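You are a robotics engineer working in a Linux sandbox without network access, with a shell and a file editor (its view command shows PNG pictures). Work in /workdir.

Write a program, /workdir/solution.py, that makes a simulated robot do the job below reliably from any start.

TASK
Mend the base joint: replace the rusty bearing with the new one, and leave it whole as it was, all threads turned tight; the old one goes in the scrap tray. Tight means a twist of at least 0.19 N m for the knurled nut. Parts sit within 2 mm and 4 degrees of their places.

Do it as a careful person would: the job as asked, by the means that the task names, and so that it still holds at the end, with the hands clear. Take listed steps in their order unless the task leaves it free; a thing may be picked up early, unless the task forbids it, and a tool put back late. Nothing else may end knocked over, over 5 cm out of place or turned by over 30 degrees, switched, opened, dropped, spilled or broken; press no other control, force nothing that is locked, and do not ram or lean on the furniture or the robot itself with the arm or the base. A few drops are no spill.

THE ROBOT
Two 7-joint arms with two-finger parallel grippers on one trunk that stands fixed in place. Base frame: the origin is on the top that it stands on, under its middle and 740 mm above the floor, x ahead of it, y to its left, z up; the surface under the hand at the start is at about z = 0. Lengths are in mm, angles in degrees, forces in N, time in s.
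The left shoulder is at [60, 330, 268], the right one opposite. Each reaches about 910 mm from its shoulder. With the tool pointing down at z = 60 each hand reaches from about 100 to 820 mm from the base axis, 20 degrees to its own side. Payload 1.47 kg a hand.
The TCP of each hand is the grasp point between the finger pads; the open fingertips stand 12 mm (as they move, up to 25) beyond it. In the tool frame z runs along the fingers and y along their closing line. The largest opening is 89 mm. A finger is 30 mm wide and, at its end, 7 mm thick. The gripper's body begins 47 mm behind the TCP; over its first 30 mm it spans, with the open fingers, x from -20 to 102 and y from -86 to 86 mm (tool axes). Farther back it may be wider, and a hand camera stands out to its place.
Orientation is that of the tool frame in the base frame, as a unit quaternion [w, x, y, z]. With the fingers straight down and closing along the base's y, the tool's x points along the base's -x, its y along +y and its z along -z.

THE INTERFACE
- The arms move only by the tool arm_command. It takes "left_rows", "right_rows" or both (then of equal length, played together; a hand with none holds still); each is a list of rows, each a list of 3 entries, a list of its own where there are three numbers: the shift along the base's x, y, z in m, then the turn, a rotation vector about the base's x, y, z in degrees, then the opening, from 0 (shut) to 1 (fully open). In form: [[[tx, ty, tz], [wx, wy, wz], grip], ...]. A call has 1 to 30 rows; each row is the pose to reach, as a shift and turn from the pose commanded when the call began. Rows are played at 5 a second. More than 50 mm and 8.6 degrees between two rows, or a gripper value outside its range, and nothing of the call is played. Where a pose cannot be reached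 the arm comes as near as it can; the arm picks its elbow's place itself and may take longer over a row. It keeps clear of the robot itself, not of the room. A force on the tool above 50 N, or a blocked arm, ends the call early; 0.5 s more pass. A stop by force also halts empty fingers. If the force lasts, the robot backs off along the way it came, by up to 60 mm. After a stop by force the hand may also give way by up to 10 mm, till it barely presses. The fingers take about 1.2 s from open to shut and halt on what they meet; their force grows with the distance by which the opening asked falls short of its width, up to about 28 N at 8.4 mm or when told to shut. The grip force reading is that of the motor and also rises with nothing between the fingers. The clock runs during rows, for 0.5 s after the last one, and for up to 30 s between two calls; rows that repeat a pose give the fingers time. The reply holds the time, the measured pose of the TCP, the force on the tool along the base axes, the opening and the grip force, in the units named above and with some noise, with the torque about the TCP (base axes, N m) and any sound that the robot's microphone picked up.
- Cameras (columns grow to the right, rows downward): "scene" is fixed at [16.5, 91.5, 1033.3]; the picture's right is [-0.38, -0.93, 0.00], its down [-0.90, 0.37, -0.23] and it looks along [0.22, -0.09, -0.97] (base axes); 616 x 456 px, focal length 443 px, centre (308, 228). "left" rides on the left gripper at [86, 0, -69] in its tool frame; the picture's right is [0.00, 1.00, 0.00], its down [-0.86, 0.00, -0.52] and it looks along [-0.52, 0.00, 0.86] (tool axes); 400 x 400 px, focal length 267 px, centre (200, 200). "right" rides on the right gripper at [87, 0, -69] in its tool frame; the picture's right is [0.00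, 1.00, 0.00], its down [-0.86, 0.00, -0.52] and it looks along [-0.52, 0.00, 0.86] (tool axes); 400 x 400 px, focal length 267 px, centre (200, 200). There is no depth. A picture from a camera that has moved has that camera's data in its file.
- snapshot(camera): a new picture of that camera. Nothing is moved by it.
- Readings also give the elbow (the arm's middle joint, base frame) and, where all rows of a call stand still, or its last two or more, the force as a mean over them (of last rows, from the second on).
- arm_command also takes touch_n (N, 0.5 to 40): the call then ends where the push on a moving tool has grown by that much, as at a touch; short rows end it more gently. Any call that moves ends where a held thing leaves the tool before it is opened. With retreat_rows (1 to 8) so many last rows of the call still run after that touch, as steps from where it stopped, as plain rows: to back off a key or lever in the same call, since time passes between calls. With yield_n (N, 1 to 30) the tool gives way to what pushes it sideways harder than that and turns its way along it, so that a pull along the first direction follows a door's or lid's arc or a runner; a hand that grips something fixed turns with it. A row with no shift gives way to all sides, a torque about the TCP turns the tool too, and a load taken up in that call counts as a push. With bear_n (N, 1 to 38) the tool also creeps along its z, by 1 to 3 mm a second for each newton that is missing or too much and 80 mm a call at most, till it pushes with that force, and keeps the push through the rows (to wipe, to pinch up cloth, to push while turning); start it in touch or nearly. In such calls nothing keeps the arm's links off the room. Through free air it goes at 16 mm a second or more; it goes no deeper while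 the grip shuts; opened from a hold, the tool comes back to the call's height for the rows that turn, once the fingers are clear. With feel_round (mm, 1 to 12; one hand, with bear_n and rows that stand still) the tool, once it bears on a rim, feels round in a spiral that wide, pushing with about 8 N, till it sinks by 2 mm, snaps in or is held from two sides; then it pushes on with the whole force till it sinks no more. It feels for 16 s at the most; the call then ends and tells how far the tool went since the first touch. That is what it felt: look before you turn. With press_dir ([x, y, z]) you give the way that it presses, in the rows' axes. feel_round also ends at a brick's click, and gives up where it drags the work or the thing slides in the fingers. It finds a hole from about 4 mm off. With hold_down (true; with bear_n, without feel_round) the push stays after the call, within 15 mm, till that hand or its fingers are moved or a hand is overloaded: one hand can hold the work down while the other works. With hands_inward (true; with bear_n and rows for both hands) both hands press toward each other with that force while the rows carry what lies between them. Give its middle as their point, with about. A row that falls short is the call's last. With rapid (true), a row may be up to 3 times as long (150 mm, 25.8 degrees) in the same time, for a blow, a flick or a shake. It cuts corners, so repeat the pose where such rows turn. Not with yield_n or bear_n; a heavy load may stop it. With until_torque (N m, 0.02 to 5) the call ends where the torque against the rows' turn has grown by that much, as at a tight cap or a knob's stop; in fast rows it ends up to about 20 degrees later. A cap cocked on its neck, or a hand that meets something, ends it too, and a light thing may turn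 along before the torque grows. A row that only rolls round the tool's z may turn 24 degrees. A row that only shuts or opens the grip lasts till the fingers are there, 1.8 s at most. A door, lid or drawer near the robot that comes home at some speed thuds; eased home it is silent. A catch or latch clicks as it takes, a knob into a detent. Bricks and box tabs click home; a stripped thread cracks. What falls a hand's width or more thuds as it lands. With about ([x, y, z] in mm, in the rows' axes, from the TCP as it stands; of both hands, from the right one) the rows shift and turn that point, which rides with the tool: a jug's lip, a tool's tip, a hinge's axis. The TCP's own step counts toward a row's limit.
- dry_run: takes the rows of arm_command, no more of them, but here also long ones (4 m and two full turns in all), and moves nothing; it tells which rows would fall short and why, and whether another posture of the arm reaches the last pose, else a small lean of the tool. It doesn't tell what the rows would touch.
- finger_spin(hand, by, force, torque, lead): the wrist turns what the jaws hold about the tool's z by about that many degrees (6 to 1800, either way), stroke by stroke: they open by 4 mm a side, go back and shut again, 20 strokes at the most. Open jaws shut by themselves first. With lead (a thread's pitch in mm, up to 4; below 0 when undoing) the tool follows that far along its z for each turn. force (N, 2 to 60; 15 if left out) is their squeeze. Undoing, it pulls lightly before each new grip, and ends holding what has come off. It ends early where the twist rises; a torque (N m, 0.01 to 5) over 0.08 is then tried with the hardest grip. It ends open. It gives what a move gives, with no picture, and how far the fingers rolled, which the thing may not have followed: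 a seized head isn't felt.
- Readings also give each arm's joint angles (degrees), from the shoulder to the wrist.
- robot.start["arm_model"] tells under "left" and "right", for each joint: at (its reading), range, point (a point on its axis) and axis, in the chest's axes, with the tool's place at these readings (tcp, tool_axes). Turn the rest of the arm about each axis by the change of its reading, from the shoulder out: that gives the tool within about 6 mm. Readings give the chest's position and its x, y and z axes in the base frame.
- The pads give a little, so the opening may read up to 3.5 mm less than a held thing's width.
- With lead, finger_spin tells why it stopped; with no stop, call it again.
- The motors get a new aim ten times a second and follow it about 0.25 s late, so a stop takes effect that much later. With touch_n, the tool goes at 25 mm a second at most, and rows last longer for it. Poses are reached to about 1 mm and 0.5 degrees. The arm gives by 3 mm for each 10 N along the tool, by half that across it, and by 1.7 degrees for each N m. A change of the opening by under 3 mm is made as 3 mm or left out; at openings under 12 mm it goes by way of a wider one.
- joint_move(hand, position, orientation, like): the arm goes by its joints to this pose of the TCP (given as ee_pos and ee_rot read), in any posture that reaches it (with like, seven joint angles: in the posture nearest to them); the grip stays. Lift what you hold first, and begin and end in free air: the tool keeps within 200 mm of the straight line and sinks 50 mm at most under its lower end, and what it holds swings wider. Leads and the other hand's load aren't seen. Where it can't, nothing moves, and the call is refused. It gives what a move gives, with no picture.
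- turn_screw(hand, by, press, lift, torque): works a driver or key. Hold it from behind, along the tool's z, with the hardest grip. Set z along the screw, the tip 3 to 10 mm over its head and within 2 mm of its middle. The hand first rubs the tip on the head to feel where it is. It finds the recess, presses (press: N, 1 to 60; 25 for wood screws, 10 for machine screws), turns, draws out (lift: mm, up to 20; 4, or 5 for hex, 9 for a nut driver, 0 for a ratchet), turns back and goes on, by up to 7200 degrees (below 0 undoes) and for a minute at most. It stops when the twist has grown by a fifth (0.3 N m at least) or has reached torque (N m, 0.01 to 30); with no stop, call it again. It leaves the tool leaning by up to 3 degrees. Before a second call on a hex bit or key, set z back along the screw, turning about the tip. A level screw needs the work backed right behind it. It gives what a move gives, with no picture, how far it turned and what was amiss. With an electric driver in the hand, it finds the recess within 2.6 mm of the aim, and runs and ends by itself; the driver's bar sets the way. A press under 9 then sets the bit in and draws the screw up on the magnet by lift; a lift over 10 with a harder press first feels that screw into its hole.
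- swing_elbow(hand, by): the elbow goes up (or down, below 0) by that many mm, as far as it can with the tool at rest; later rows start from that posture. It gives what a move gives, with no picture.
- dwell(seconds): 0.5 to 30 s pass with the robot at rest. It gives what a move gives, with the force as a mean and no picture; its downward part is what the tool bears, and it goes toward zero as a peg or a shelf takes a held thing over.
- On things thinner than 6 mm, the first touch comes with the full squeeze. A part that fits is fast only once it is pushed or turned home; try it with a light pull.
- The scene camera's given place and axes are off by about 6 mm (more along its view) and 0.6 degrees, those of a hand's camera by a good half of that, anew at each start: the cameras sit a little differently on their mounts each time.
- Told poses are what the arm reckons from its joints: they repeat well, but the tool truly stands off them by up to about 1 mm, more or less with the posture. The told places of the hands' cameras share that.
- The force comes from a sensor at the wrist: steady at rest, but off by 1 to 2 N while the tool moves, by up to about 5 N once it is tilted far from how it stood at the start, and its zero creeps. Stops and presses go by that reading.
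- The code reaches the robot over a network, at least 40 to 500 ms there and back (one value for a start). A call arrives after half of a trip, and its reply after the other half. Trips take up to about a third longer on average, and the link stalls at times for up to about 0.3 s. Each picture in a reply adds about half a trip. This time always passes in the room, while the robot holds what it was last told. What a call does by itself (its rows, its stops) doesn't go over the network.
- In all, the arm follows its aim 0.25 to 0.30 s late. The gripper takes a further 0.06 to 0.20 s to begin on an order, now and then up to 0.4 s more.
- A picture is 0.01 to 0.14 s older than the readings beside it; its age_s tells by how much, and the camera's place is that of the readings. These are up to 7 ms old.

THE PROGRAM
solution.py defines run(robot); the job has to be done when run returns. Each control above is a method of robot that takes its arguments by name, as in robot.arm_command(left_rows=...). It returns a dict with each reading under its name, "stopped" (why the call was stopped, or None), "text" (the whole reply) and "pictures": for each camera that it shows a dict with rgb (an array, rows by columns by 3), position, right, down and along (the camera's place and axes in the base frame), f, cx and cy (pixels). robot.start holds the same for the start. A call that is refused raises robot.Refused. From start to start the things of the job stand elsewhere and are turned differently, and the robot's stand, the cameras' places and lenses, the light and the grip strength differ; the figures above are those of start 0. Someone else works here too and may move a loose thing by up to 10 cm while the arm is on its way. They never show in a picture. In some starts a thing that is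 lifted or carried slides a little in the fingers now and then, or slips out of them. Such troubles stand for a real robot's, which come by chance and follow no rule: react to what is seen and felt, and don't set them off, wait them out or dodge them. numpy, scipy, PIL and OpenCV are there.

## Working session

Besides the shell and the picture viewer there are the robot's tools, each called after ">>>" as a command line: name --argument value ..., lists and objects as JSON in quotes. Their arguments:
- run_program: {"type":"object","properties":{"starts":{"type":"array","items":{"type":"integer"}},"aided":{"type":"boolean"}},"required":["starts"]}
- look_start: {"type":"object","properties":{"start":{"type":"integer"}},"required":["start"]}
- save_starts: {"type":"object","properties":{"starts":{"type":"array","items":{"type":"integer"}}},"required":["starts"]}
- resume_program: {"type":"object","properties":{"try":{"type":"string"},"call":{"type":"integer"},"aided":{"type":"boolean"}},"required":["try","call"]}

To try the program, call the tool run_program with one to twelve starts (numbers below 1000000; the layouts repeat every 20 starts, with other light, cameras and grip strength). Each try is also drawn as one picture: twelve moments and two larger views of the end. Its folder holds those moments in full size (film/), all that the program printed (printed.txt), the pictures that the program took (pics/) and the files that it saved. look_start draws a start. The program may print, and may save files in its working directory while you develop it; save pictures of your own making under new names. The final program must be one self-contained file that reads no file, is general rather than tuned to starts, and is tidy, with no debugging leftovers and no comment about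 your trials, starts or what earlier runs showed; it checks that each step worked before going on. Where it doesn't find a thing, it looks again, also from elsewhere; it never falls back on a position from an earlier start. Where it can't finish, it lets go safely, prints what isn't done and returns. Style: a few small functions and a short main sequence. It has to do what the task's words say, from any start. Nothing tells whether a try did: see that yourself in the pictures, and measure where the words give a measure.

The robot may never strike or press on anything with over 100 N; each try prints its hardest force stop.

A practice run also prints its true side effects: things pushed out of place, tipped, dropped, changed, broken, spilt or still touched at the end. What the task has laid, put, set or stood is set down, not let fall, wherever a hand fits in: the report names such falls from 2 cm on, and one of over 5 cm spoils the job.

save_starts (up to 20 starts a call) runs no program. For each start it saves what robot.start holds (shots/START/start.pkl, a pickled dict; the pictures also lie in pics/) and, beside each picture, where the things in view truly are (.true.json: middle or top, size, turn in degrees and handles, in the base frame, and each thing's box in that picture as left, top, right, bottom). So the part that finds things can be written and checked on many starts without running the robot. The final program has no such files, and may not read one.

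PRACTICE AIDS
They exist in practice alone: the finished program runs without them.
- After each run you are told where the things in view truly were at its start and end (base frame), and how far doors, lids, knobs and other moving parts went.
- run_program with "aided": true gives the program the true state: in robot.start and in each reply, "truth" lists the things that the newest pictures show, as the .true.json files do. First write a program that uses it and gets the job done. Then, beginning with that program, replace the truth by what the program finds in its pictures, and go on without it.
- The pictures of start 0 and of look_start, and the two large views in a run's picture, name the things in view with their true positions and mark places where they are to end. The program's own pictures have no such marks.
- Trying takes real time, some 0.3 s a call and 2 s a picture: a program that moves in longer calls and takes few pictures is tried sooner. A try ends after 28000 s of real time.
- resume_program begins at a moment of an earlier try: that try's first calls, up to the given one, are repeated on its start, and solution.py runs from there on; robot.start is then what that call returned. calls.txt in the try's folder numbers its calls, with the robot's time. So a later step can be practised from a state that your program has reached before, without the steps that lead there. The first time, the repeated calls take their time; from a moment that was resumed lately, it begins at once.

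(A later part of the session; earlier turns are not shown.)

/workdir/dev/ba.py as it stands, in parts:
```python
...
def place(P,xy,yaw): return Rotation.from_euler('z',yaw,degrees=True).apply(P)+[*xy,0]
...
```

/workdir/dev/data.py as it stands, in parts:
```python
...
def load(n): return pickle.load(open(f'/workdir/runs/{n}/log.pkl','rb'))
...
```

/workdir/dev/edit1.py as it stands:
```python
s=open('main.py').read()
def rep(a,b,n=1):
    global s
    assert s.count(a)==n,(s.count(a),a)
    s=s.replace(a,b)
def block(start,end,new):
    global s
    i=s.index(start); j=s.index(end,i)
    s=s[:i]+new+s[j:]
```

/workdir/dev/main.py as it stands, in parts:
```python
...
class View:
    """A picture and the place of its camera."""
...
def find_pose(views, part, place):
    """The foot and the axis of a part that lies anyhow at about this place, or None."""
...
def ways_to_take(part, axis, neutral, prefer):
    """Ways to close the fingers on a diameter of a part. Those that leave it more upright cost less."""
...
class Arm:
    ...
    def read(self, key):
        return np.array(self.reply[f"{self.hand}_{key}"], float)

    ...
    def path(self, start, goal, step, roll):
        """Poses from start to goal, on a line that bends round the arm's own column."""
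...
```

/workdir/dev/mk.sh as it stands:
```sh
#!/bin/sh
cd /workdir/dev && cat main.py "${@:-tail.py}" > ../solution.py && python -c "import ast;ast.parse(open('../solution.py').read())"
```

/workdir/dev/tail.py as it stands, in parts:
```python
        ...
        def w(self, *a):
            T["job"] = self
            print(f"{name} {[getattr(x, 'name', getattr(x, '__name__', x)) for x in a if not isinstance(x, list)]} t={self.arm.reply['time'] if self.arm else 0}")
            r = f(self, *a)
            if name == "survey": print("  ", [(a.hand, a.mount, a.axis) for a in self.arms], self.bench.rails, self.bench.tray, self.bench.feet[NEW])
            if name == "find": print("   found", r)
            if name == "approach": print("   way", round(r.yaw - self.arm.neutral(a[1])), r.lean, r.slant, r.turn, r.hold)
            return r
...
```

>>> run_program --starts '[0,1,4,14,5,7]' --aided true

```text
start 0: the program ran to its end; ended at 99 s after 63 calls; force stops 0; side effects: none; picture: runs/022_start0/film.png
truly, at the start (base frame, mm): new bearing middle [170.0, 210.0, 7.0], turned 60.0 degrees; turntable plate middle [310.0, 80.0, 103.0], turned -90.0 degrees; knurled nut middle [310.0, 80.0, 117.0], turned -90.0 degrees; dust cap middle [310.0, 80.0, 132.0], turned -90.0 degrees; joint scrap top [407.0, -160.0, 4.0], turned -86.0 degrees; base joint leaflet middle [591.0, 15.0, 133.0], turned -84.0 degrees; scrap tray middle [407.0, -160.0, 11.0], turned -86.0 degrees
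truly, at the end (base frame, mm): new bearing middle [170.0, 210.0, 7.0], turned 60.0 degrees; toothed pulley middle [310.0, 80.0, 88.0], turned -90.0 degrees; turntable plate middle [310.0, 80.0, 103.0], turned -90.0 degrees; knurled nut middle [310.0, 80.0, 117.0], turned -90.0 degrees; dust cap middle [310.0, 80.0, 132.0], turned -90.0 degrees; joint scrap top [407.0, -160.0, 4.0], turned -86.0 degrees; base joint leaflet middle [591.0, 15.0, 133.0], turned -84.0 degrees; scrap tray middle [407.0, -160.0, 11.0], turned -86.0 degrees
Traceback (most recent call last):

start 1: the program ran to its end; ended at 84 s after 63 calls; force stops 0; side effects: none; picture: runs/022_start1/film.png
truly, at the start (base frame, mm): new bearing middle [589.0, 353.0, 7.0], turned -49.0 degrees; turntable plate middle [347.0, 120.0, 103.0], turned -135.0 degrees; knurled nut middle [347.0, 120.0, 117.0], turned -135.0 degrees; dust cap middle [347.0, 120.0, 132.0], turned -135.0 degrees; joint scrap top [134.0, -47.0, 4.0], turned -134.0 degrees; base joint leaflet middle [566.0, 0.0, 133.0], turned -146.0 degrees
truly, at the end (base frame, mm): new bearing middle [589.0, 353.0, 7.0], turned -49.0 degrees; joint scrap top [134.0, -47.0, 4.0], turned -134.0 degrees; grease carton middle [909.0, 251.0, 40.0], turned -139.0 degrees; base joint leaflet middle [566.0, 0.0, 133.0], turned -146.0 degrees
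Traceback (most recent call last):

start 4: the program ran to its end; ended at 90 s after 64 calls; force stops 0; side effects: none; picture: runs/022_start4/film.png
truly, at the start (base frame, mm): new bearing middle [164.0, 242.0, 7.0], turned 0.0 degrees; turntable plate middle [210.0, 80.0, 103.0], turned -90.0 degrees; knurled nut middle [210.0, 80.0, 117.0], turned -90.0 degrees; dust cap middle [210.0, 80.0, 132.0], turned -90.0 degrees; joint scrap top [273.0, -209.0, 4.0], turned -66.0 degrees; base joint leaflet middle [489.0, 26.0, 133.0], turned -95.0 degrees; scrap tray middle [273.0, -209.0, 11.0], turned -66.0 degrees
truly, at the end (base frame, mm): new bearing middle [164.0, 242.0, 7.0], turned 0.0 degrees; toothed pulley middle [210.0, 80.0, 88.0], turned -90.0 degrees; turntable plate middle [210.0, 80.0, 103.0], turned -90.0 degrees; knurled nut middle [210.0, 80.0, 117.0], turned -90.0 degrees; dust cap middle [210.0, 80.0, 132.0], turned -90.0 degrees; joint scrap top [273.0, -209.0, 4.0], turned -66.0 degrees; base joint leaflet middle [489.0, 26.0, 133.0], turned -95.0 degrees
Traceback (most recent call last):

start 14: the program ran to its end; ended at 87 s after 63 calls; force stops 0; side effects: none; picture: runs/022_start14/film.png
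truly, at the start (base frame, mm): new bearing middle [226.0, 190.0, 7.0], turned 23.0 degrees; toothed pulley middle [360.0, 30.0, 88.0], turned -90.0 degrees; turntable plate middle [360.0, 30.0, 103.0], turned -90.0 degrees; knurled nut middle [360.0, 30.0, 117.0], turned -90.0 degrees; dust cap middle [360.0, 30.0, 132.0], turned -90.0 degrees; joint scrap top [521.0, -224.0, 4.0], turned -102.0 degrees; base joint leaflet middle [573.0, 89.0, 133.0], turned -79.0 degrees; scrap tray middle [521.0, -224.0, 11.0], turned -102.0 degrees
truly, at the end (base frame, mm): new bearing middle [226.0, 190.0, 7.0], turned 23.0 degrees; toothed pulley middle [360.0, 30.0, 88.0], turned -90.0 degrees; turntable plate middle [360.0, 30.0, 103.0], turned -90.0 degrees; knurled nut middle [360.0, 30.0, 117.0], turned -90.0 degrees; dust cap middle [360.0, 30.0, 132.0], turned -90.0 degrees; rusty bearing middle [360.0, 30.0, 59.0], turned -90.0 degrees; joint scrap top [521.0, -224.0, 4.0], turned -102.0 degrees; base joint leaflet middle [573.0, 89.0, 133.0], turned -79.0 degrees
Traceback (most recent call last):

start 5: the program ran to its end; ended at 85 s after 63 calls; force stops 0; side effects: none; picture: runs/022_start5/film.png
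truly, at the start (base frame, mm): new bearing middle [191.0, 129.0, 7.0], turned -148.0 degrees; turntable plate middle [360.0, 30.0, 103.0], turned -90.0 degrees; knurled nut middle [360.0, 30.0, 117.0], turned -90.0 degrees; dust cap middle [360.0, 30.0, 132.0], turned -90.0 degrees; joint scrap top [388.0, -162.0, 4.0], turned -95.0 degrees; scrap tray middle [388.0, -162.0, 11.0], turned -95.0 degrees; base joint leaflet middle [656.0, -47.0, 133.0], turned -90.0 degrees
truly, at the end (base frame, mm): new bearing middle [191.0, 129.0, 7.0], turned -148.0 degrees; toothed pulley middle [360.0, 30.0, 88.0], turned -90.0 degrees; turntable plate middle [360.0, 30.0, 103.0], turned -90.0 degrees; knurled nut middle [360.0, 30.0, 117.0], turned -90.0 degrees; dust cap middle [360.0, 30.0, 132.0], turned -90.0 degrees; rusty bearing middle [360.0, 30.0, 59.0], turned -90.0 degrees; joint scrap top [388.0, -162.0, 4.0], turned -95.0 degrees; scrap tray middle [388.0, -162.0, 11.0], turned -95.0 degrees
Traceback (most recent call last):

start 7: the program ran to its end; ended at 91 s after 64 calls; force stops 0; side effects: none; picture: runs/022_start7/film.png
truly, at the start (base frame, mm): new bearing middle [283.0, 228.0, 7.0], turned -124.0 degrees; toothed pulley middle [310.0, -20.0, 88.0], turned -90.0 degrees; turntable plate middle [310.0, -20.0, 103.0], turned -90.0 degrees; knurled nut middle [310.0, -20.0, 117.0], turned -90.0 degrees; dust cap middle [310.0, -20.0, 132.0], turned -90.0 degrees; rusty bearing middle [310.0, -20.0, 59.0], turned -90.0 degrees; joint scrap top [277.0, -267.0, 4.0], turned -115.0 degrees; base joint leaflet middle [596.0, -88.0, 133.0], turned -91.0 degrees; scrap tray middle [277.0, -267.0, 11.0], turned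 -115.0 degrees
truly, at the end (base frame, mm): new bearing middle [283.0, 228.0, 7.0], turned -124.0 degrees; toothed pulley middle [310.0, -20.0, 88.0], turned -90.0 degrees; turntable plate middle [310.0, -20.0, 103.0], turned -90.0 degrees; knurled nut middle [310.0, -20.0, 117.0], turned -90.0 degrees; dust cap middle [310.0, -20.0, 132.0], turned -90.0 degrees; rusty bearing middle [310.0, -20.0, 59.0], turned -90.0 degrees; joint scrap top [277.0, -267.0, 4.0], turned -115.0 degrees; base joint leaflet middle [596.0, -88.0, 133.0], turned -91.0 degrees
Traceback (most recent call last):
```

```bash
cd /workdir/runs; tail -40 022_start0/out.txt | cut -c1-220
```

```text
   look#20 look_round/examine/search:new bearing at [205.  165.1 220.1] [170.0, 210.0, 7.0] yaw 60.0 tilt 0
   look#21 look_round/examine/search:new bearing at [205.1 165.1 220. ] [170.0, 210.0, 7.0] yaw 60.0 tilt 0
   look#22 look_round/examine/search:new bearing at [205.1 164.6 220.1] [170.0, 210.0, 7.0] yaw 60.0 tilt 0
   look#23 look_round/examine/search:new bearing at [205.5 164.8 219.8] [170.0, 210.0, 7.0] yaw 60.0 tilt 0
Traceback (most recent call last):
  File "solution.py", line 1063, in run
    try: _run(robot)
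         ~~~~^^^^^^^
  File "solution.py", line 988, in run
    job.survey()
    ~~~~~~~~~~^^
  File "solution.py", line 1056, in w
    r = f(self, *a)
  File "solution.py", line 723, in survey
    if self.find(NEW)[1][2] == 1:
       ~~~~~~~~~^^^^^
  File "solution.py", line 1056, in w
    r = f(self, *a)
  File "solution.py", line 689, in find
    foot, axis = self.search(part.name, lambda views: self.examine(part, views), foot)
                 ~~~~~~~~~~~^^^^^^^^^^^^^^^^^^^^^^^^^^^^^^^^^^^^^^^^^^^^^^^^^^^^^^^^^^
  File "solution.py", line 1056, in w
    r = f(self, *a)
  File "solution.py", line 660, in search
    found = detect(views)
  File "solution.py", line 689, in <lambda>
    foot, axis = self.search(part.name, lambda views: self.examine(part, views), foot)
                                                      ~~~~~~~~~~~~^^^^^^^^^^^^^
  File "solution.py", line 1056, in w
    r = f(self, *a)
  File "solution.py", line 681, in examine
    pose = find_pose(close, part, place.mean(0)) if fits.max() > .1 else None
           ~~~~~~~~~^^^^^^^^^^^^^^^^^^^^^^^^^^^^
  File "solution.py", line 1047, in find_pose
    t = time.process_time(); r = pose0(views, part, place)
                                 ~~~~~^^^^^^^^^^^^^^^^^^^^
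  File "solution.py", line 309, in find_pose
    for tilt in (0, 15, 30) + (55, 90) * (place[2] < 5) + (160, 180) * (part in (NUT, CAP)):
                              ~~~~~~~~~^~~~~~~~~~~~~~~~
TypeError: can't multiply sequence by non-int of type 'numpy.bool'
```

```bash
cd /workdir/dev; cat > /tmp/e.py <<'EOF'
exec(open('edit1.py').read())
rep("(55, 90) * (place[2] < 5) +", "(55, 90) * bool(place[2] < 5) +")
open('main.py','w').write(s)
EOF
python /tmp/e.py; ./mk.sh; cd ..; python - <<'EOF'
import pickle,sys,numpy as np
sys.path.insert(0,'dev')
import main as m
L=pickle.load(open('runs/022_start0/log.pkl','rb'))
v=[m.View(l['pic'],l['mount']) for l in L[-4:]]
print(m.find_pose(v,m.NEW,np.array([172.,208,0])))
print([w.cost for w in m.ways_to_take(m.NEW,m.UP,100,100)][:5])
EOF
```

```text
(array([1.69775286e+02, 2.08582049e+02, 1.65408472e-01]), array([0., 0., 1.]))
[0.12, 0.51, 0.45999999999999996, 0.45999999999999996, 0.105]
```

>>> run_program --starts '[0,1,4,14,5,7]' --aided true

```text
start 0: the program ran to its end; ended at 1154 s after 661 calls; force stops 0; side effects: none; picture: runs/023_start0/film.png
truly, at the start (base frame, mm): new bearing middle [170.0, 210.0, 7.0], turned 60.0 degrees; turntable plate middle [310.0, 80.0, 103.0], turned -90.0 degrees; knurled nut middle [310.0, 80.0, 117.0], turned -90.0 degrees; dust cap middle [310.0, 80.0, 132.0], turned -90.0 degrees; joint scrap top [407.0, -160.0, 4.0], turned -86.0 degrees; base joint leaflet middle [591.0, 15.0, 133.0], turned -84.0 degrees; scrap tray middle [407.0, -160.0, 11.0], turned -86.0 degrees
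truly, at the end (base frame, mm): toothed pulley middle [310.0, 80.0, 88.0], turned -90.0 degrees; turntable plate middle [310.0, 80.0, 103.0], turned -90.0 degrees; knurled nut middle [310.0, 80.0, 117.0], turned -98.0 degrees; dust cap middle [310.0, 80.0, 132.0], turned 15.0 degrees; rusty bearing middle [404.0, -159.0, 11.0], turned -49.0 degrees; joint scrap top [407.0, -159.0, 4.0], turned -86.0 degrees
Trying again: the new bearing has been moved.
Trying again: the new bearing does not go on to the spindle.
Trying again: the left arm did not get there (stopped in row 1 (left hand): the held thing left the tool; the commanded pose is now the measured one).
The joint is mended.

start 1: the program ran to its end; ended at 992 s after 601 calls; force stops 0; side effects: none; picture: runs/023_start1/film.png
truly, at the start (base frame, mm): new bearing middle [589.0, 353.0, 7.0], turned -49.0 degrees; turntable plate middle [347.0, 120.0, 103.0], turned -135.0 degrees; knurled nut middle [347.0, 120.0, 117.0], turned -135.0 degrees; dust cap middle [347.0, 120.0, 132.0], turned -135.0 degrees; joint scrap top [134.0, -47.0, 4.0], turned -134.0 degrees; base joint leaflet middle [566.0, 0.0, 133.0], turned -146.0 degrees
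truly, at the end (base frame, mm): turntable plate middle [346.0, 120.0, 103.0], turned -134.0 degrees; knurled nut middle [347.0, 120.0, 117.0], turned -56.0 degrees; dust cap middle [347.0, 120.0, 132.0], turned -163.0 degrees; rusty bearing middle [137.0, -44.0, 11.0], turned -153.0 degrees; joint scrap top [134.0, -48.0, 4.0], turned -134.0 degrees
Trying again: the knurled nut does not sit in its place.
Trying again: the fingers missed the knurled nut.
Trying again: the fingers missed the knurled nut.
Trying again: the right arm did not get there (stopped in row 4 (right hand): the arm was blocked; the commanded pose is now the measured one).
The joint is mended.

start 4: the program ran to its end; ended at 716 s after 396 calls; force stops 0; side effects: none; picture: runs/023_start4/film.png
truly, at the start (base frame, mm): new bearing middle [164.0, 242.0, 7.0], turned 0.0 degrees; turntable plate middle [210.0, 80.0, 103.0], turned -90.0 degrees; knurled nut middle [210.0, 80.0, 117.0], turned -90.0 degrees; dust cap middle [210.0, 80.0, 132.0], turned -90.0 degrees; joint scrap top [273.0, -209.0, 4.0], turned -66.0 degrees; base joint leaflet middle [489.0, 26.0, 133.0], turned -95.0 degrees; scrap tray middle [273.0, -209.0, 11.0], turned -66.0 degrees
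truly, at the end (base frame, mm): toothed pulley middle [210.0, 80.0, 88.0], turned -90.0 degrees; turntable plate middle [210.0, 80.0, 103.0], turned -89.0 degrees; knurled nut middle [210.0, 80.0, 117.0], turned -156.0 degrees; dust cap middle [210.0, 80.0, 132.0], turned -15.0 degrees; rusty bearing middle [272.0, -208.0, 11.0], turned -27.0 degrees; joint scrap top [274.0, -209.0, 4.0], turned -66.0 degrees
The joint is mended.

start 14: the program ran to its end; ended at 1301 s after 807 calls; force stops 1, the hardest at 50 N; side effects: none; picture: runs/023_start14/film.png
truly, at the start (base frame, mm): new bearing middle [226.0, 190.0, 7.0], turned 23.0 degrees; toothed pulley middle [360.0, 30.0, 88.0], turned -90.0 degrees; turntable plate middle [360.0, 30.0, 103.0], turned -90.0 degrees; knurled nut middle [360.0, 30.0, 117.0], turned -90.0 degrees; dust cap middle [360.0, 30.0, 132.0], turned -90.0 degrees; joint scrap top [521.0, -224.0, 4.0], turned -102.0 degrees; base joint leaflet middle [573.0, 89.0, 133.0], turned -79.0 degrees; scrap tray middle [521.0, -224.0, 11.0], turned -102.0 degrees
truly, at the end (base frame, mm): new bearing middle [226.0, 190.0, 7.0], turned 23.0 degrees; toothed pulley middle [360.0, 31.0, 88.0], turned -91.0 degrees; turntable plate middle [360.0, 30.0, 103.0], turned -90.0 degrees; knurled nut middle [360.0, 200.0, 6.0], turned -81.0 degrees; dust cap middle [205.0, 30.0, 8.0], turned -56.0 degrees; joint scrap top [521.0, -224.0, 4.0], turned -102.0 degrees
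ght arm did not get there (stopped in row 4 (right hand): the force on the tool passed its limit at 50 N (the readings are from after the stop); the commanded pose is now the measured one).
Trying again: the right arm did not get there (out of reach).
Trying again: the right arm did not get there (out of reach).
Trying again: the right arm did not get there (out of reach).
Trying again: the right arm did not get there (out of reach).
Trying again: the right arm did not get there (out of reach).
Trying again: the right arm did not get there (out of reach).
Trying again: the right arm did not get there (out of reach).
The joint is not mended: the turntable plate could not be put in its place.

start 5: the program ran to its end; ended at 687 s after 388 calls; force stops 0; side effects: none; picture: runs/023_start5/film.png
truly, at the start (base frame, mm): new bearing middle [191.0, 129.0, 7.0], turned -148.0 degrees; turntable plate middle [360.0, 30.0, 103.0], turned -90.0 degrees; knurled nut middle [360.0, 30.0, 117.0], turned -90.0 degrees; dust cap middle [360.0, 30.0, 132.0], turned -90.0 degrees; joint scrap top [388.0, -162.0, 4.0], turned -95.0 degrees; scrap tray middle [388.0, -162.0, 11.0], turned -95.0 degrees; base joint leaflet middle [656.0, -47.0, 133.0], turned -90.0 degrees
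truly, at the end (base frame, mm): toothed pulley middle [360.0, 31.0, 88.0], turned -90.0 degrees; turntable plate middle [360.0, 31.0, 103.0], turned -91.0 degrees; knurled nut middle [360.0, 30.0, 117.0], turned -102.0 degrees; dust cap middle [360.0, 30.0, 132.0], turned -76.0 degrees; rusty bearing middle [385.0, -164.0, 11.0], turned -60.0 degrees; joint scrap top [388.0, -161.0, 4.0], turned -95.0 degrees
Trying again: the left arm did not get there (stopped in row 24 (left hand): the arm was blocked (arm near the robot's body); the commanded pose is now the measured one).
The joint is mended.

start 7: the program ran to its end; ended at 791 s after 456 calls; force stops 0; side effects: none; picture: runs/023_start7/film.png
truly, at the start (base frame, mm): new bearing middle [283.0, 228.0, 7.0], turned -124.0 degrees; toothed pulley middle [310.0, -20.0, 88.0], turned -90.0 degrees; turntable plate middle [310.0, -20.0, 103.0], turned -90.0 degrees; knurled nut middle [310.0, -20.0, 117.0], turned -90.0 degrees; dust cap middle [310.0, -20.0, 132.0], turned -90.0 degrees; rusty bearing middle [310.0, -20.0, 59.0], turned -90.0 degrees; joint scrap top [277.0, -267.0, 4.0], turned -115.0 degrees; base joint leaflet middle [596.0, -88.0, 133.0], turned -91.0 degrees; scrap tray middle [277.0, -267.0, 11.0], turned -115.0 degrees
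truly, at the end (base frame, mm): new bearing middle [310.0, -20.0, 59.0], turned -101.0 degrees; toothed pulley middle [309.0, -20.0, 88.0], turned -90.0 degrees; turntable plate middle [310.0, -19.0, 103.0], turned -89.0 degrees; knurled nut middle [310.0, -20.0, 117.0], turned -129.0 degrees; dust cap middle [310.0, -20.0, 132.0], turned -150.0 degrees; rusty bearing middle [273.0, -266.0, 11.0], turned -88.0 degrees; joint scrap top [277.0, -267.0, 4.0], turned -115.0 degrees
Trying again: the toothed pulley has been moved.
Trying again: the right arm did not get there (stopped in row 1 (right hand): the held thing left the tool; the commanded pose is now the measured one).
The joint is mended.
```

```bash
cd /workdir/runs; n=$(grep -n "^move \['turntable plate'" 023_start14/out.txt | head -1 | cut -d: -f1); tail -n +$n 023_start14/out.txt | grep -v "look#.*look_round" | head -60 | cut -c1-260
```

```text
move ['turntable plate', array([360.5,  29.4]), 'park'] t=250.8
find ['turntable plate'] t=250.8
   found (array([360.5,  29.4,  95. ]), array([0., 0., 1.]))
   go 258 l take_off/_run_code/_run_module_as_main 6 -> True pos [360.   28.8 124.9] d [-0.5 -0.6] yaw 45 lean 0 F [-0.1 -0.2  0.1] T -0.01 open 65.1  
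   go 260 l grip/take_off/_run_code  -> True pos [360.2  29.5 124.9] d [-0.3  0.1] yaw 45 lean 0 F [-0.2  0.1  0.4] T -0.01 open 50.0  
   go 264 l lift/take_off/_run_code 15 -> the left arm did not get there (stopped in row 2 (left hand): the held thing left the tool; the commanded pose is now the measured one) pos [360.5  28.7 182.7] d [-0.1 -0.1] yaw 45 lean 0 F [-0.1  0.1 -0.2] T -0.01 ope
Trying again: the left arm did not get there (stopped in row 2 (left hand): the held thing left the tool; the commanded pose is now the measured one).
clear_hand [] t=264.3
find ['turntable plate'] t=265.6
search ['turntable plate', '<lambda>', array([360.6,  28.8,   0. ])] t=265.6
   go 276 l look_round/search/find  -> True pos [360.2  28.5 300.1] d [-0.3 -0.2] yaw -120 lean 0 F [-0.3 -0.1  0.3] T 0.00 open 88.8 ODD [156.6 -77.5 -55.1 109.7 -63.8 116.6 -68.7] 
examine ['turntable plate'] t=276.3
   go 280 l over/look_round/examine  -> True pos [514.9 200.7 219.8] d [-0.1  0.7] yaw -120 lean 0 F [-0.3 -0.2 -0.1] T 0.00 open 88.8 ODD [132.9 -88.8 -61.2 110.  -78.2 116.5 -69.8] 
   go 281 l look_round/examine/search  -> True pos [514.8 200.5 219.9] d [-0.2  0.5] yaw -120 lean 0 F [ 0.  -0.1  0. ] T 0.00 open 88.8 ODD [132.9 -88.8 -61.2 110.  -78.2 116.4 -69.9] 
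   pose turntable plate near [504.5 183.6   0. ] 4 views -> None true [360.0, 27.0, 112.0] yaw -93.0 tilt 20 8s
   go 303 l over/rest/switch  -> True pos [138.  546.  600.3] d [-0.7 -0.1] yaw 0 lean 0 F [-0.1 -0.2  0.1] T -0.01 open 88.8 ODD [ 40.4 -40.5 -28.4  62.3 -36.9 148.9  55.1] 
   go 307 r over/look_round/examine  -> True pos [  46.5 -110.2  299.7] d [0.2 0.2] yaw -120 lean 0 F [ 0.  -0.5 -0.4] T 0.01 open 88.8 ODD [ 30.9 -70.4  32.2 142.9  30.8 102.1  76.7] 
   go 308 r over/look_round/examine  -> True pos [  45.8 -110.1  219.6] d [-0.5  0.3] yaw -120 lean 0 F [ 0.  -0.4 -0.3] T 0.01 open 88.8 ODD [ 34.6 -75.3  39.9 155.9  38.5  94.   76.1] 
   go 309 r look_round/examine/search  -> True pos [  45.9 -110.1  220.1] d [-0.4  0.3] yaw -120 lean 0 F [ 0.2 -0.4 -0.4] T 0.00 open 88.8 ODD [ 34.7 -75.4  39.8 155.9  38.5  94.   76.1] 
   go 311 r look_round/examine/search  -> True pos [  46.4 -110.4  219.9] d [ 0.3 -0.1] yaw -40 lean 0 F [ 0.  -0.4 -1. ] T 0.01 open 88.8 ODD [ 55.9 -62.3  28.2 158.1  25.4  81.9  12.3] 
   go 312 r look_round/examine/search  -> True pos [  45.9 -110.5  219.6] d [-0.3 -0.2] yaw 40 lean 0 F [ 0.  -0.1 -0.3] T 0.01 open 88.8 ODD [ 77.7 -55.3  12.5 159.1  10.8  76.  -51.7] 
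   go 314 r look_round/examine/search  -> True pos [  46.2 -110.4  219.7] d [0.1 0. ] yaw 120 lean 0 F [-0.1 -0.5 -0.3] T 0.00 open 88.8 ODD [  98.9  -53.9   -4.5  159.2   -3.5   75.  -116.5] 
   go 316 r over/rest/switch  -> True pos [  45.9 -110.1  300.5] d [-0.2  0.3] yaw 120 lean 0 F [-0.4 -0.4  0. ] T 0.02 open 88.8 ODD [  98.9  -52.7   -3.3  145.5   -2.7   87.4 -116.7] 
   go 331 l over/look_round/examine  -> True pos [233.4 193.6 300. ] d [ 0.4 -0.5] yaw -120 lean 0 F [-0.3 -0.1 -0.2] T 0.00 open 88.8 ODD [133.7 -90.7 -33.7 138.8 -41.7 123.8 -50.6] 
   go 332 l over/look_round/examine  -> True pos [232.9 193.8 219.8] d [-0.1 -0.3] yaw -120 lean 0 F [-0.5 -0.1 -0.3] T 0.00 open 88.8 ODD [ 127.5 -101.1  -42.8  151.7  -50.7  120.9  -52.5] 
   go 333 l look_round/examine/search  -> True pos [233.2 193.7 220.2] d [ 0.2 -0.4] yaw -120 lean 0 F [-0.2  0.  -0.1] T 0.00 open 88.8 ODD [ 127.5 -101.2  -42.7  151.6  -50.7  120.8  -52.5] 
   go 335 l look_round/examine/search  -> True pos [233.2 193.4 220. ] d [ 0.1 -0.5] yaw -40 lean 0 F [-0.2 -0.8  0.4] T -0.01 open 88.8 ODD [109.6 -84.9 -43.2 154.1 -44.6 103.9  13.7] 
examine ['turntable plate'] t=348.4
   go 362 r over/look_round/examine  -> True pos [ -51.3 -140.   300.4] d [0.2 0.4] yaw -120 lean 0 F [-0.2 -0.3 -0.5] T 0.00 open 88.8 ODD [ 36.8 -83.5  34.8 140.5  38.8 115.2  59.7] 
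   go 363 r over/look_round/examine  -> True pos [ -51.7 -140.4  219.7] d [-0.2 -0. ] yaw -120 lean 0 F [ 0.  -0.5 -0.5] T 0.00 open 88.8 ODD [ 41.6 -92.5  43.8 153.2  47.7 111.   60.5] 
   go 364 r look_round/examine/search  -> True pos [ -51.6 -140.5  220.1] d [-0.1 -0.1] yaw -120 lean 0 F [-0.1 -0.3 -0.4] T 0.00 open 88.8 ODD [ 41.6 -92.5  43.7 153.3  47.7 111.   60.5] 
   go 368 r look_round/examine/search  -> True pos [ -51.7 -139.9  220.5] d [-0.1  0.1] yaw 40 lean 0 F [-0.2 -0.6 -0.2] T 0.00 open 88.8 ODD [ 81.1 -62.7  29.4 157.7  26.3  82.7 -68.8] 
   go 370 r look_round/examine/search  -> True pos [ -51.7 -140.   220.4] d [-0. -0.] yaw 120 lean 0 F [ 0.2 -0.7 -1.1] T 0.01 open 88.8 ODD [ 102.9  -55.6   14.   158.9   11.8   76.3 -132.6] 
   go 375 r over/look_round/examine  -> True pos [ 385.7 -360.3  219.9] d [ 0.7 -0.3] yaw 120 lean 0 F [-0.1 -0.3 -0.7] T 0.00 open 88.8 ODD [  32.7  -33.1  -33.3  143.4  -19.    66.8 -103. ] 
   go 376 r look_round/examine/search  -> True pos [ 385.3 -360.1  219.9] d [ 0.3 -0.1] yaw 120 lean 0 F [-0.1 -0.3 -0.7] T 0.00 open 88.8 ODD [  32.7  -33.2  -33.2  143.5  -19.1   66.8 -103. ] 
   go 378 r look_round/examine/search  -> True pos [ 385.  -359.9  220.5] d [-0.1  0.2] yaw 40 lean 0 F [ 0.   0.1 -0.7] T 0.00 open 88.8 ODD [ 15.1 -29.2 -18.3 144.1  -9.5  64.4 -31.4] 
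   go 380 r look_round/examine/search  -> True pos [ 385.  -360.   220.5] d [-0.1 -0. ] yaw -40 lean 0 F [-0.1 -0.4 -0.7] T 0.00 open 88.8 ODD [  0.3 -28.1  -5.1 144.6  -2.4  63.3  42.3] 
   go 382 r look_round/examine/search  -> True pos [ 385.1 -360.1  220.2] d [ 0.1 -0.1] yaw -120 lean 0 F [-0.2 -0.2 -0.8] T 0.01 open 88.8 ODD [-15.7 -28.4   9.4 144.7   4.9  63.3 115.8] 
   go 383 r over/rest/switch  -> True pos [ 385.1 -359.5  299.8] d [0.  0.5] yaw -120 lean 0 F [-0.4  0.5 -1. ] T 0.00 open 88.8 ODD [-16.1 -30.6   8.6 133.2   4.4  76.9 115.4] 
examine ['turntable plate'] t=410.8
   pose turntable plate near [527.8 -18.5   0. ] 4 views -> None true [360.0, 27.0, 112.0] yaw -93.0 tilt 20 7s
   pose turntable plate near [655.3 322.5   0. ] 4 views -> None true [360.0, 27.0, 112.0] yaw -93.0 tilt 20 8s
examine ['turntable plate'] t=467.2
   go 476 l over/look_round/examine  -> True pos [-113.   465.7  299.8] d [-0.  -0.2] yaw -120 lean 0 F [-0.3 -0.1 -0.3] T 0.00 open 88.8 ODD [-63.9 -79.5 -34.6 141.2 -36.8 111.5 -64.6] 
   go 477 l over/look_round/examine  -> True pos [-112.5  466.1  220.1] d [0.5 0.2] yaw -120 lean 0 F [-0.2 -0.4 -0.1] T 0.00 open 88.8 ODD [-61.9 -93.  -43.6 153.1 -47.9 112.  -59.7] 
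   go 478 l look_round/examine/search  -> True pos [-112.6  466.2  219.7] d [0.4 0.3] yaw -120 lean 0 F [-0.2 -0.2 -0.2] T 0.00 open 88.8 ODD [-61.9 -93.  -43.6 153.1 -48.  111.9 -59.8] 
   go 480 l look_round/examine/search  -> True pos [-112.5  466.2  219.6] d [0.3 0.1] yaw -40 lean 0 F [-0.2 -0.1 -0.2] T 0.00 open 88.8 ODD [-63.  -91.9 -43.6 153.3 -47.6 110.8  19.5] 
   go 482 l look_round/examine/search  -> True pos [-113.   466.1  219.6] d [-0.4 -0. ] yaw 40 lean 0 F [-0.1 -0.2 -0.2] T -0.01 open 88.8 ODD [-62.6 -92.4 -43.6 153.2 -47.8 111.3 100.2] 
   go 484 l look_round/examine/search  -> the left arm did not get there (out of reach) pos [-112.8  466.1  219.8] d [0.1 0. ] yaw 116 lean 0 F [-0.2 -0.1 -0.4] T 0.00 open 88.8 ODD [-62.5 -92.3 -43.6 153.2 -47.8 111.4 175.4] 
Trying again: the left arm did not get there (out of reach).
clear_hand [] t=484.5
   go 485 l clear_hand/_run_code/_run_module_as_main  -> True pos [-112.8  466.1  219.8] d [0.1 0. ] yaw 116 lean 0 F [-0.2 -0.3 -0.3] T 0.00 open 88.8 ODD [-62.5 -92.3 -43.6 153.2 -47.8 111.4 175.4] 
   untangled [-62.5 -92.3 -43.6 153.2 -47.8 111.4 175.4] -> [-83.5 -59.9 -25.6 128.4 -23.3 107.4  37.6] [-112.9  466.3  380.1] None
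find ['turntable plate'] t=491.4
search ['turntable plate', '<lambda>', array([360.6,  28.8,   0. ])] t=491.4
examine ['turntable plate'] t=510.2
   pose turntable plate near [640.6 121.2   0. ] 4 views -> None true [360.0, 27.0, 112.0] yaw -93.0 tilt 20 9s
   pose turntable plate near [610.8 322.5   0. ] 4 views -> None true [360.0, 27.0, 112.0] yaw -93.0 tilt 20 8s
   go 558 r over/look_round/examine  -> True pos [ 666.7 -127.4  301.2] d [ 0.  -1.2] yaw -120 lean 0 F [-0.5 -0.4 -0.6] T 0.00 open 88.8 ODD [ 15.6  38.2   5.7  51.1  -3.7  90.8 121.3] 
   go 560 r over/look_round/examine  -> True pos [ 666.8 -126.5  219.8] d [ 0.1 -0.3] yaw -120 lean 0 F [-0.3 -0.3 -0.7] T 0.01 open 88.8 ODD [ 15.2  35.7   5.3  68.6  -3.3  75.8 121.5] 
```

```bash
cd /workdir/runs; grep -n "Trying\|^move\|ODD\|untangled" 023_start5/out.txt | cut -c1-260; n=$(grep -n "^Trying" 023_start5/out.txt | head -1 | cut -d: -f1); sed -n "$((n-8)),$((n+22))p" 023_start5/out.txt | cut -c1-260
```

```text
7:   go 21 l over/rest/switch  -> True pos [139.  545.1 599.8] d [ 0.3 -1. ] yaw 0 lean 0 F [-0.1 -0.2  0.1] T 0.00 open 88.8 ODD [ 41.3 -40.5 -28.5  62.  -37.1 149.5  55.7] 
8:   go 24 r over/look_round/calibrate_arm  -> True pos [359.5  25.6 299.6] d [-0.5  0.6] yaw -120 lean 0 F [ 0.  -0.2  0.2] T 0.02 open 88.8 ODD [ -0.8  -4.   49.1 108.    3.   74.9 117.8] 
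9:   go 25 r look_round/calibrate_arm/survey  -> True pos [359.5  25.1 299.9] d [-0.5  0.1] yaw -120 lean 0 F [ 0.  -0.3  0.1] T 0.01 open 88.8 ODD [ -0.7  -4.3  48.9 108.2   3.3  74.7 117.4] 
12:   go 30 r look_round/calibrate_arm/survey  -> True pos [360.   24.8 300.4] d [ 0.3 -0.3] yaw 120 lean 0 F [ 0.  -0.2  0. ] T 0.00 open 88.8 ODD [  12.3   -3.6   36.3  108.3    2.3   74.6 -122.3] 
14:   go 31 r over/look_round/calibrate_arm  -> True pos [360.   24.7 300.3] d [ 0.  -0.3] yaw 120 lean 0 F [ 0.1 -0.1  0.2] T 0.00 open 88.8 ODD [  12.3   -3.6   36.3  108.3    2.3   74.6 -122. ] 
15:   go 32 r over/look_round/calibrate_arm  -> True pos [359.9  25.1 174.6] d [-0.1  0.1] yaw 120 lean 0 F [-0.2 -0.1  0. ] T 0.00 open 88.8 ODD [  13.5    3.2   36.7  123.1   -2.2   54.4 -118.5] 
16:   go 33 r look_round/calibrate_arm/survey  -> True pos [360.   24.7 174.6] d [ 0.  -0.3] yaw 120 lean 0 F [ 0.1 -0.4  0.1] T 0.00 open 88.8 ODD [  13.5    3.    36.7  123.3   -2.1   54.3 -118.5] 
19:   go 38 r look_round/calibrate_arm/survey  -> True pos [360.4  25.4 175.4] d [0.3 0.6] yaw -120 lean 0 F [0.1 0.  0.2] T 0.00 open 88.8 ODD [ 21.7   2.9  28.4 123.   -1.7  54.4 121.5] 
21:   go 41 r over/rest/switch  -> True pos [360.2  24.2 299.4] d [-0.1 -0.9] yaw -120 lean 0 F [ 0.  -0.3  0. ] T 0.00 open 88.8 ODD [ 21.2  -3.3  27.7 108.5   1.6  74.4 118.7] 
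37:   go 88 l look_round/examine/search  -> True pos [189.5 134.9 220. ] d [-0.1  0.2] yaw -40 lean 0 F [ 0.1 -0.1  0. ] T 0.00 open 88.8 ODD [127.5 -81.4 -45.1 152.4 -45.2 101.2  11.6] 
39:   go 89 l look_round/examine/search  -> True pos [189.1 134.5 220.2] d [-0.5 -0.3] yaw -120 lean 0 F [-0.2 -0.3 -0.1] T 0.00 open 88.8 ODD [142.9 -96.1 -45.2 150.4 -51.5 116.1 -56.5] 
44:move ['dust cap', array([360.1,  32.2]), 'park'] t=89.4
53:   go 121 l set_down/park/_run_code 3 -> False pos [204.8  30.1  27.5] d [-0.2  0.1] yaw 15 lean 0 F [0.  0.  0.5] T 0.00 open 18.8 ODD [149.3 -60.3 -92.5 150.3 -76.1  63.   66.5] 
54:   go 122 l release/set_down/park  -> True pos [204.8  30.1  27.5] d [-0.2  0.1] yaw 15 lean 0 F [-0.2 -0.2  0. ] T 0.00 open 31.9 ODD [149.3 -60.3 -92.6 150.3 -76.1  63.   66.5] 
56:move ['knurled nut', array([360.1,  32.2]), 'park'] t=124.7
81:   go 173 l grip/unscrew/take_off  -> True pos [360.3  30.7 140.2] d [ 0.2 -1.5] yaw -120 lean 0 F [ 1.8 -5.1  0. ] T -0.01 open 34.8 ODD [144.6 -77.4 -76.  128.1 -71.7  92.9 -69.8] 
120:move ['turntable plate', array([360.1,  32.2]), 'park'] t=248.1
129:   go 264 l set_down/park/_run_code  -> True pos [360.3 214.3  60.4] d [ 0.3 -0.7] yaw 15 lean 0 F [-0.3 -0.1 -1.6] T 0.00 open 49.9 ODD [102.4 -74.4 -83.4 151.7 -76.9  79.3  68. ] 
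130:   go 267 l set_down/park/_run_code 3 -> False pos [360.4 214.1  31.1] d [ 0.4 -0.9] yaw 15 lean 0 F [-0.5 -0.2 -0.8] T 0.00 open 49.9 ODD [103.7 -74.7 -89.4 152.  -82.3  76.6  69. ] 
131:   go 269 l release/set_down/park  -> True pos [360.4 215.2  30.9] d [0.4 0.2] yaw 15 lean 0 F [-0.5 -0.2 -0.1] T -0.01 open 61.6 ODD [103.5 -73.9 -89.5 152.  -82.   75.9  68.8] 
132:   go 270 l over/set_down/park  -> True pos [359.9 215.5 129.6] d [-0.1  0.5] yaw 15 lean 0 F [-0.5 -0.5 -0.4] T 0.00 open 61.6 ODD [100.5 -73.2 -69.9 149.  -64.7  85.3  65.6] 
133:   go 271 l over/set_down/park  -> True pos [360.1 215.5 129.4] d [0.1 0.5] yaw 15 lean 0 F [-0.4 -0.5 -0.3] T 0.00 open 61.6 ODD [100.6 -73.2 -70.  148.8 -64.6  85.4  65.6] 
135:move ['toothed pulley', array([360.1,  32.2]), 'park'] t=270.9
146:move ['brass spacer', array([360.1,  32.2]), 'park'] t=293.9
157:move ['rusty bearing', array([ 390.1, -164.3]), 'scrap'] t=318.1
160:   go 326 l over/rest/switch  -> the left arm did not get there (stopped in row 24 (left hand): the arm was blocked (arm near the robot's body); the commanded pose is now the measured one) pos [183.1 525.2 569.9] d [ 0.3 -0.9] yaw 5 lean 0 F [-0.3 -0.4 -0.
161:Trying again: the left arm did not get there (stopped in row 24 (left hand): the arm was blocked (arm near the robot's body); the commanded pose is now the measured one).
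163:   go 327 l clear_hand/_run_code/_run_module_as_main  -> True pos [183.2 525.1 569.9] d [ 0.4 -1. ] yaw 5 lean 0 F [-0.3 -0.3 -0.4] T -0.01 open 88.3 ODD [ 77.3 -55.  -17.5  69.4 -43.6 159.1  87.9] 
164:   untangled [ 77.3 -55.  -17.5  69.4 -43.6 159.1  87.9] -> [-12.4 -53.2 -22.6 128.2 -18.3 102.4  27.5] [182.7 526.1 379.4] None
178:   go 374 r over/take_off/_run_code  -> True pos [362.3  29.9 300.8] d [ 0.8 -1. ] yaw -50 lean 0 F [ 0.1 -0.5 -0.1] T 0.00 open 62.8 ODD [ 30.5  -1.6  19.2 106.6   0.6  75.3  50. ] 
179:   go 376 r over/take_off/_run_code  -> True pos [361.9  31.3 185.3] d [0.4 0.4] yaw -50 lean 0 F [-0.1 -0.5  0.1] T 0.00 open 62.8 ODD [ 30.7   3.1  19.7 120.8  -1.4  56.4  51.8] 
180:   go 381 r take_off/_run_code/_run_module_as_main 6 -> True pos [361.7  30.7  84.7] d [ 0.2 -0.2] yaw -50 lean 0 F [-0.2 -0.5  0.2] T 0.01 open 62.8 ODD [ 31.6  13.1  18.7 127.3  -6.6  40.6  55.6] 
181:   go 383 r grip/take_off/_run_code  -> True pos [361.7  30.6  84.6] d [ 0.2 -0.3] yaw -50 lean 0 F [ 0.1 -0.1  0.3] T 0.01 open 46.8 ODD [ 31.6  13.1  18.7 127.3  -6.7  40.6  55.6] 
182:   go 388 r lift/take_off/_run_code 15 -> True pos [361.9  30.8 185.6] d [ 0.4 -0.1] yaw -50 lean 0 F [-0.4 -0.6 -1.3] T 0.00 open 46.8 ODD [ 30.6   3.   19.9 120.9  -1.4  56.4  51.8] 
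189:move ['new bearing', array([360.1,  32.2]), 'fit'] t=398.7
202:move ['brass spacer', array([360.1,  32.2]), 'fit'] t=436.9
215:move ['toothed pulley', array([360.1,  32.2]), 'fit'] t=465.7
228:move ['turntable plate', array([360.1,  32.2]), 'fit'] t=493.3
241:move ['knurled nut', array([360.1,  32.2]), 'fit'] t=521.0
298:move ['dust cap', array([360.1,  32.2]), 'fit'] t=646.0
approach ['brass spacer', array([ 280., -135.,    0.])] t=307.8
   way 60 0 0 0 [ 0.   0.  26.2]
   go 315 l set_down/park/_run_code 3 -> False pos [ 280.7 -134.8   26.5] d [0.7 0.2] yaw 60 lean 0 F [-0.3 -0.4  0.2] T -0.01 open 28.8  
   look#28 set_down/park/_run_code:brass spacer at [ 280.1 -134.7  129.9] [280.0, -136.0, 5.0] yaw -95.0 tilt 0
move ['rusty bearing', array([ 390.1, -164.3]), 'scrap'] t=318.1
find ['rusty bearing'] t=318.1
   found (array([360.1,  32.2,  52. ]), array([0., 0., 1.]))
   go 326 l over/rest/switch  -> the left arm did not get there (stopped in row 24 (left hand): the arm was blocked (arm near the robot's body); the commanded pose is now the measured one) pos [183.1 525.2 569.9] d [ 0.3 -0.9] yaw 5 lean 0 F [-0.3 -0.4 -0.4] T
Trying again: the left arm did not get there (stopped in row 24 (left hand): the arm was blocked (arm near the robot's body); the commanded pose is now the measured one).
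clear_hand [] t=326.5
   go 327 l clear_hand/_run_code/_run_module_as_main  -> True pos [183.2 525.1 569.9] d [ 0.4 -1. ] yaw 5 lean 0 F [-0.3 -0.3 -0.4] T -0.01 open 88.3 ODD [ 77.3 -55.  -17.5  69.4 -43.6 159.1  87.9] 
   untangled [ 77.3 -55.  -17.5  69.4 -43.6 159.1  87.9] -> [-12.4 -53.2 -22.6 128.2 -18.3 102.4  27.5] [182.7 526.1 379.4] None
find ['rusty bearing'] t=332.6
search ['rusty bearing', '<lambda>', array([360.1,  32.2,  52. ])] t=332.6
   look#29 look_round/search/find:rusty bearing at [360.2  32.1 300.2] [360.0, 30.0, 59.0] yaw -90.0 tilt 0
   look#30 look_round/search/find:rusty bearing at [359.7  32.3 300.3] [360.0, 30.0, 59.0] yaw -90.0 tilt 0
   look#31 look_round/search/find:rusty bearing at [359.9  31.9 300. ] [360.0, 30.0, 59.0] yaw -90.0 tilt 0
   look#32 look_round/search/find:rusty bearing at [359.4  31.7 300.1] [360.0, 30.0, 59.0] yaw -90.0 tilt 0
examine ['rusty bearing'] t=345.4
   look#33 look_round/examine/search:rusty bearing at [364.9  35.6 219.9] [360.0, 30.0, 59.0] yaw -90.0 tilt 0
   look#34 look_round/examine/search:rusty bearing at [365.1  35.4 219.9] [360.0, 30.0, 59.0] yaw -90.0 tilt 0
   look#35 look_round/examine/search:rusty bearing at [365.   35.5 220.2] [360.0, 30.0, 59.0] yaw -90.0 tilt 0
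   look#36 look_round/examine/search:rusty bearing at [365.5  35.4 219.5] [360.0, 30.0, 59.0] yaw -90.0 tilt 0
   pose rusty bearing near [360.  34.  52.] 4 views -> (array([359.9,  32.8,  51.9]), [0.0, 0.0, 1.0]) true [360.0, 30.0, 59.0] yaw -90.0 tilt 0 6s
   found (array([359.9,  32.8,  51.9]), array([0., 0., 1.]))
   go 374 r over/take_off/_run_code  -> True pos [362.3  29.9 300.8] d [ 0.8 -1. ] yaw -50 lean 0 F [ 0.1 -0.5 -0.1] T 0.00 open 62.8 ODD [ 30.5  -1.6  19.2 106.6   0.6  75.3  50. ] 
   go 376 r over/take_off/_run_code  -> True pos [361.9  31.3 185.3] d [0.4 0.4] yaw -50 lean 0 F [-0.1 -0.5  0.1] T 0.00 open 62.8 ODD [ 30.7   3.1  19.7 120.8  -1.4  56.4  51.8] 
   go 381 r take_off/_run_code/_run_module_as_main 6 -> True pos [361.7  30.7  84.7] d [ 0.2 -0.2] yaw -50 lean 0 F [-0.2 -0.5  0.2] T 0.01 open 62.8 ODD [ 31.6  13.1  18.7 127.3  -6.6  40.6  55.6] 
   go 383 r grip/take_off/_run_code  -> True pos [361.7  30.6  84.6] d [ 0.2 -0.3] yaw -50 lean 0 F [ 0.1 -0.1  0.3] T 0.01 open 46.8 ODD [ 31.6  13.1  18.7 127.3  -6.7  40.6  55.6] 
   go 388 r lift/take_off/_run_code 15 -> True pos [361.9  30.8 185.6] d [ 0.4 -0.1] yaw -50 lean 0 F [-0.4 -0.6 -1.3] T 0.00 open 46.8 ODD [ 30.6   3.   19.9 120.9  -1.4  56.4  51.8] 
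   look#37 scrap/_run_code/_run_module_as_main:rusty bearing at [ 421.2 -149.1  184.9] [420.0, -149.0, 159.0] yaw -61.0 tilt 0
```

```bash
cd /workdir; cat dev/data.py; grep -n "look#" runs/023_start14/out.txt | sed -n 24,48p | cut -c1-170; grep -n -B6 -A6 "50 N" runs/023_start14/out.txt | cut -c1-250 | head -40
```

```text
import pickle,glob,os,numpy as np,cv2
def logs():
    out={}
    for d in sorted(glob.glob('/workdir/runs/*/log.pkl')):
        out[d.split('/')[-2]]=d
    return out
def load(n): return pickle.load(open(f'/workdir/runs/{n}/log.pkl','rb'))
def sheet(ims,cols,path,scale=1,labels=None):
    ims=[np.ascontiguousarray(i if i.ndim==3 else np.dstack([i]*3)).astype(np.uint8) for i in ims]
    if scale!=1: ims=[cv2.resize(i,None,fx=scale,fy=scale,interpolation=cv2.INTER_AREA if scale<1 else cv2.INTER_CUBIC) for i in ims]
    h=max(i.shape[0] for i in ims); w=max(i.shape[1] for i in ims)
    rows=-(-len(ims)//cols); S=np.zeros((rows*h,cols*w,3),np.uint8)
    for k,i in enumerate(ims):
        i=i.copy()
        if labels: cv2.putText(i,str(labels[k]),(3,12),0,.4,(0,0,0),3); cv2.putText(i,str(labels[k]),(3,12),0,.4,(255,255,0),1)
        S[k//cols*h:k//cols*h+i.shape[0],k%cols*w:k%cols*w+i.shape[1]]=i
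    cv2.imwrite(path,S[...,::-1])
47:   look#23 look_round/examine/search:new bearing at [228.6 187.6 220. ] [226.0, 190.0, 7.0] yaw 23.0 tilt 0
61:   look#24 set_down/park/_run_code:dust cap at [204.6  29.7 130.7] [205.0, 30.0, 8.0] yaw -56.0 tilt 0
125:   look#25 set_down/park/_run_code:knurled nut at [359.4 200.4 129.9] [360.0, 200.0, 6.0] yaw -81.0 tilt 0
136:   look#26 look_round/search/find:turntable plate at [360.5  28.8 299.8] [360.0, 27.0, 112.0] yaw -93.0 tilt 20
137:   look#27 look_round/search/find:turntable plate at [360.6  28.3 300.5] [360.0, 27.0, 112.0] yaw -93.0 tilt 20
138:   look#28 look_round/search/find:turntable plate at [360.5  28.8 300. ] [360.0, 27.0, 112.0] yaw -93.0 tilt 20
140:   look#29 look_round/search/find:turntable plate at [360.2  28.5 300.1] [360.0, 27.0, 112.0] yaw -93.0 tilt 20
144:   look#30 look_round/examine/search:turntable plate at [514.8 200.5 219.9] [360.0, 27.0, 112.0] yaw -93.0 tilt 20
145:   look#31 look_round/examine/search:turntable plate at [515.1 200.3 219.8] [360.0, 27.0, 112.0] yaw -93.0 tilt 20
146:   look#32 look_round/examine/search:turntable plate at [514.6 200.5 219.5] [360.0, 27.0, 112.0] yaw -93.0 tilt 20
147:   look#33 look_round/examine/search:turntable plate at [515.  200.4 220.4] [360.0, 27.0, 112.0] yaw -93.0 tilt 20
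153:   look#34 look_round/examine/search:turntable plate at [  45.9 -110.1  220.1] [360.0, 27.0, 112.0] yaw -93.0 tilt 20
155:   look#35 look_round/examine/search:turntable plate at [  46.4 -110.4  219.9] [360.0, 27.0, 112.0] yaw -93.0 tilt 20
157:   look#36 look_round/examine/search:turntable plate at [  45.9 -110.5  219.6] [360.0, 27.0, 112.0] yaw -93.0 tilt 20
159:   look#37 look_round/examine/search:turntable plate at [  46.2 -110.4  219.7] [360.0, 27.0, 112.0] yaw -93.0 tilt 20
164:   look#38 look_round/examine/search:turntable plate at [233.2 193.7 220.2] [360.0, 27.0, 112.0] yaw -93.0 tilt 20
166:   look#39 look_round/examine/search:turntable plate at [233.2 193.4 220. ] [360.0, 27.0, 112.0] yaw -93.0 tilt 20
167:   look#40 look_round/examine/search:turntable plate at [233.  194.1 219.9] [360.0, 27.0, 112.0] yaw -93.0 tilt 20
168:   look#41 look_round/examine/search:turntable plate at [233.  193.6 220.4] [360.0, 27.0, 112.0] yaw -93.0 tilt 20
169:   look#42 look_round/search/find:turntable plate at [300.3   0.3 299.6] [360.0, 27.0, 112.0] yaw -93.0 tilt 20
170:   look#43 look_round/search/find:turntable plate at [300.5   0.2 300.1] [360.0, 27.0, 112.0] yaw -93.0 tilt 20
171:   look#44 look_round/search/find:turntable plate at [300.3   0.2 299.6] [360.0, 27.0, 112.0] yaw -93.0 tilt 20
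172:   look#45 look_round/search/find:turntable plate at [300.    0.1 299.5] [360.0, 27.0, 112.0] yaw -93.0 tilt 20
177:   look#46 look_round/examine/search:turntable plate at [ -51.6 -140.5  220.1] [360.0, 27.0, 112.0] yaw -93.0 tilt 20
178:   look#47 look_round/examine/search:turntable plate at [ -51.7 -139.6  220.5] [360.0, 27.0, 112.0] yaw -93.0 tilt 20
403-   go 919 r over/look_round/examine  -> True pos [ 700.1 -314.6  300.2] d [0.3 0.4] yaw -120 lean 0 F [ 0.  -0.3 -1.5] T 0.01 open 88.8 ODD [-157.5  -44.1  135.    50.3   29.4   94.3  107.9] 
404-   go 920 r over/look_round/examine  -> True pos [ 699.4 -315.1  220.4] d [-0.4 -0.1] yaw -120 lean 0 F [-0.1  0.  -1.7] T -0.01 open 88.8 ODD [-151.7  -42.6  135.5   67.9   28.6   80.   105.6] 
405-   go 921 r look_round/examine/search  -> True pos [ 699.4 -314.9  220.4] d [-0.4  0.1] yaw -120 lean 0 F [ 0.  -0.1 -1.3] T 0.00 open 88.8 ODD [-151.6  -42.6  135.4   68.    28.6   79.9  105.5] 
406-   look#177 look_round/examine/search:turntable plate at [ 699.4 -314.9  220.4] [360.0, 30.0, 103.0] yaw -90.0 tilt 0
407-   go 923 r look_round/examine/search  -> True pos [ 699.4 -315.   220.5] d [-0.2 -0. ] yaw -40 lean 0 F [ 0.  -0.2 -1.5] T 0.00 open 88.8 ODD [-154.7  -40.8  141.    68.2   24.9   78.9   27.3] 
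408-   look#178 look_round/examine/search:turntable plate at [ 699.4 -315.   220.5] [360.0, 30.0, 103.0] yaw -90.0 tilt 0
409:   go 925 r look_round/examine/search  -> the right arm did not get there (stopped in row 4 (right hand): the force on the tool passed its limit at 50 N (the readings are from after the stop); the commanded pose is now the measured one) pos [ 693
410:Trying again: the right arm did not get there (stopped in row 4 (right hand): the force on the tool passed its limit at 50 N (the readings are from after the stop); the commanded pose is now the measured one).
411-clear_hand [] t=925.4
412-find ['turntable plate'] t=926.3
413-search ['turntable plate', '<lambda>', array([360.8,  29.7, 104.9])] t=926.3
414-   go 938 l over/look_round/search  -> True pos [360.9  29.1 299.6] d [ 0.1 -0.6] yaw -120 lean 0 F [-0.5  0.   0.2] T 0.00 open 88.3 ODD [-19.3  82.2 127.9 109.1 -67.6 122.3 -66. ] 
415-   go 939 l look_round/search/find  -> True pos [361.1  29.6 299.7] d [ 0.3 -0.1] yaw -120 lean 0 F [-0.5 -0.1  0.4] T 0.00 open 88.3 ODD [-19.5  82.3 128.  109.2 -67.7 122.3 -66. ] 
416-   look#179 look_round/search/find:turntable plate at [361.1  29.6 299.7] [360.0, 30.0, 103.0] yaw -90.0 tilt 0
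```

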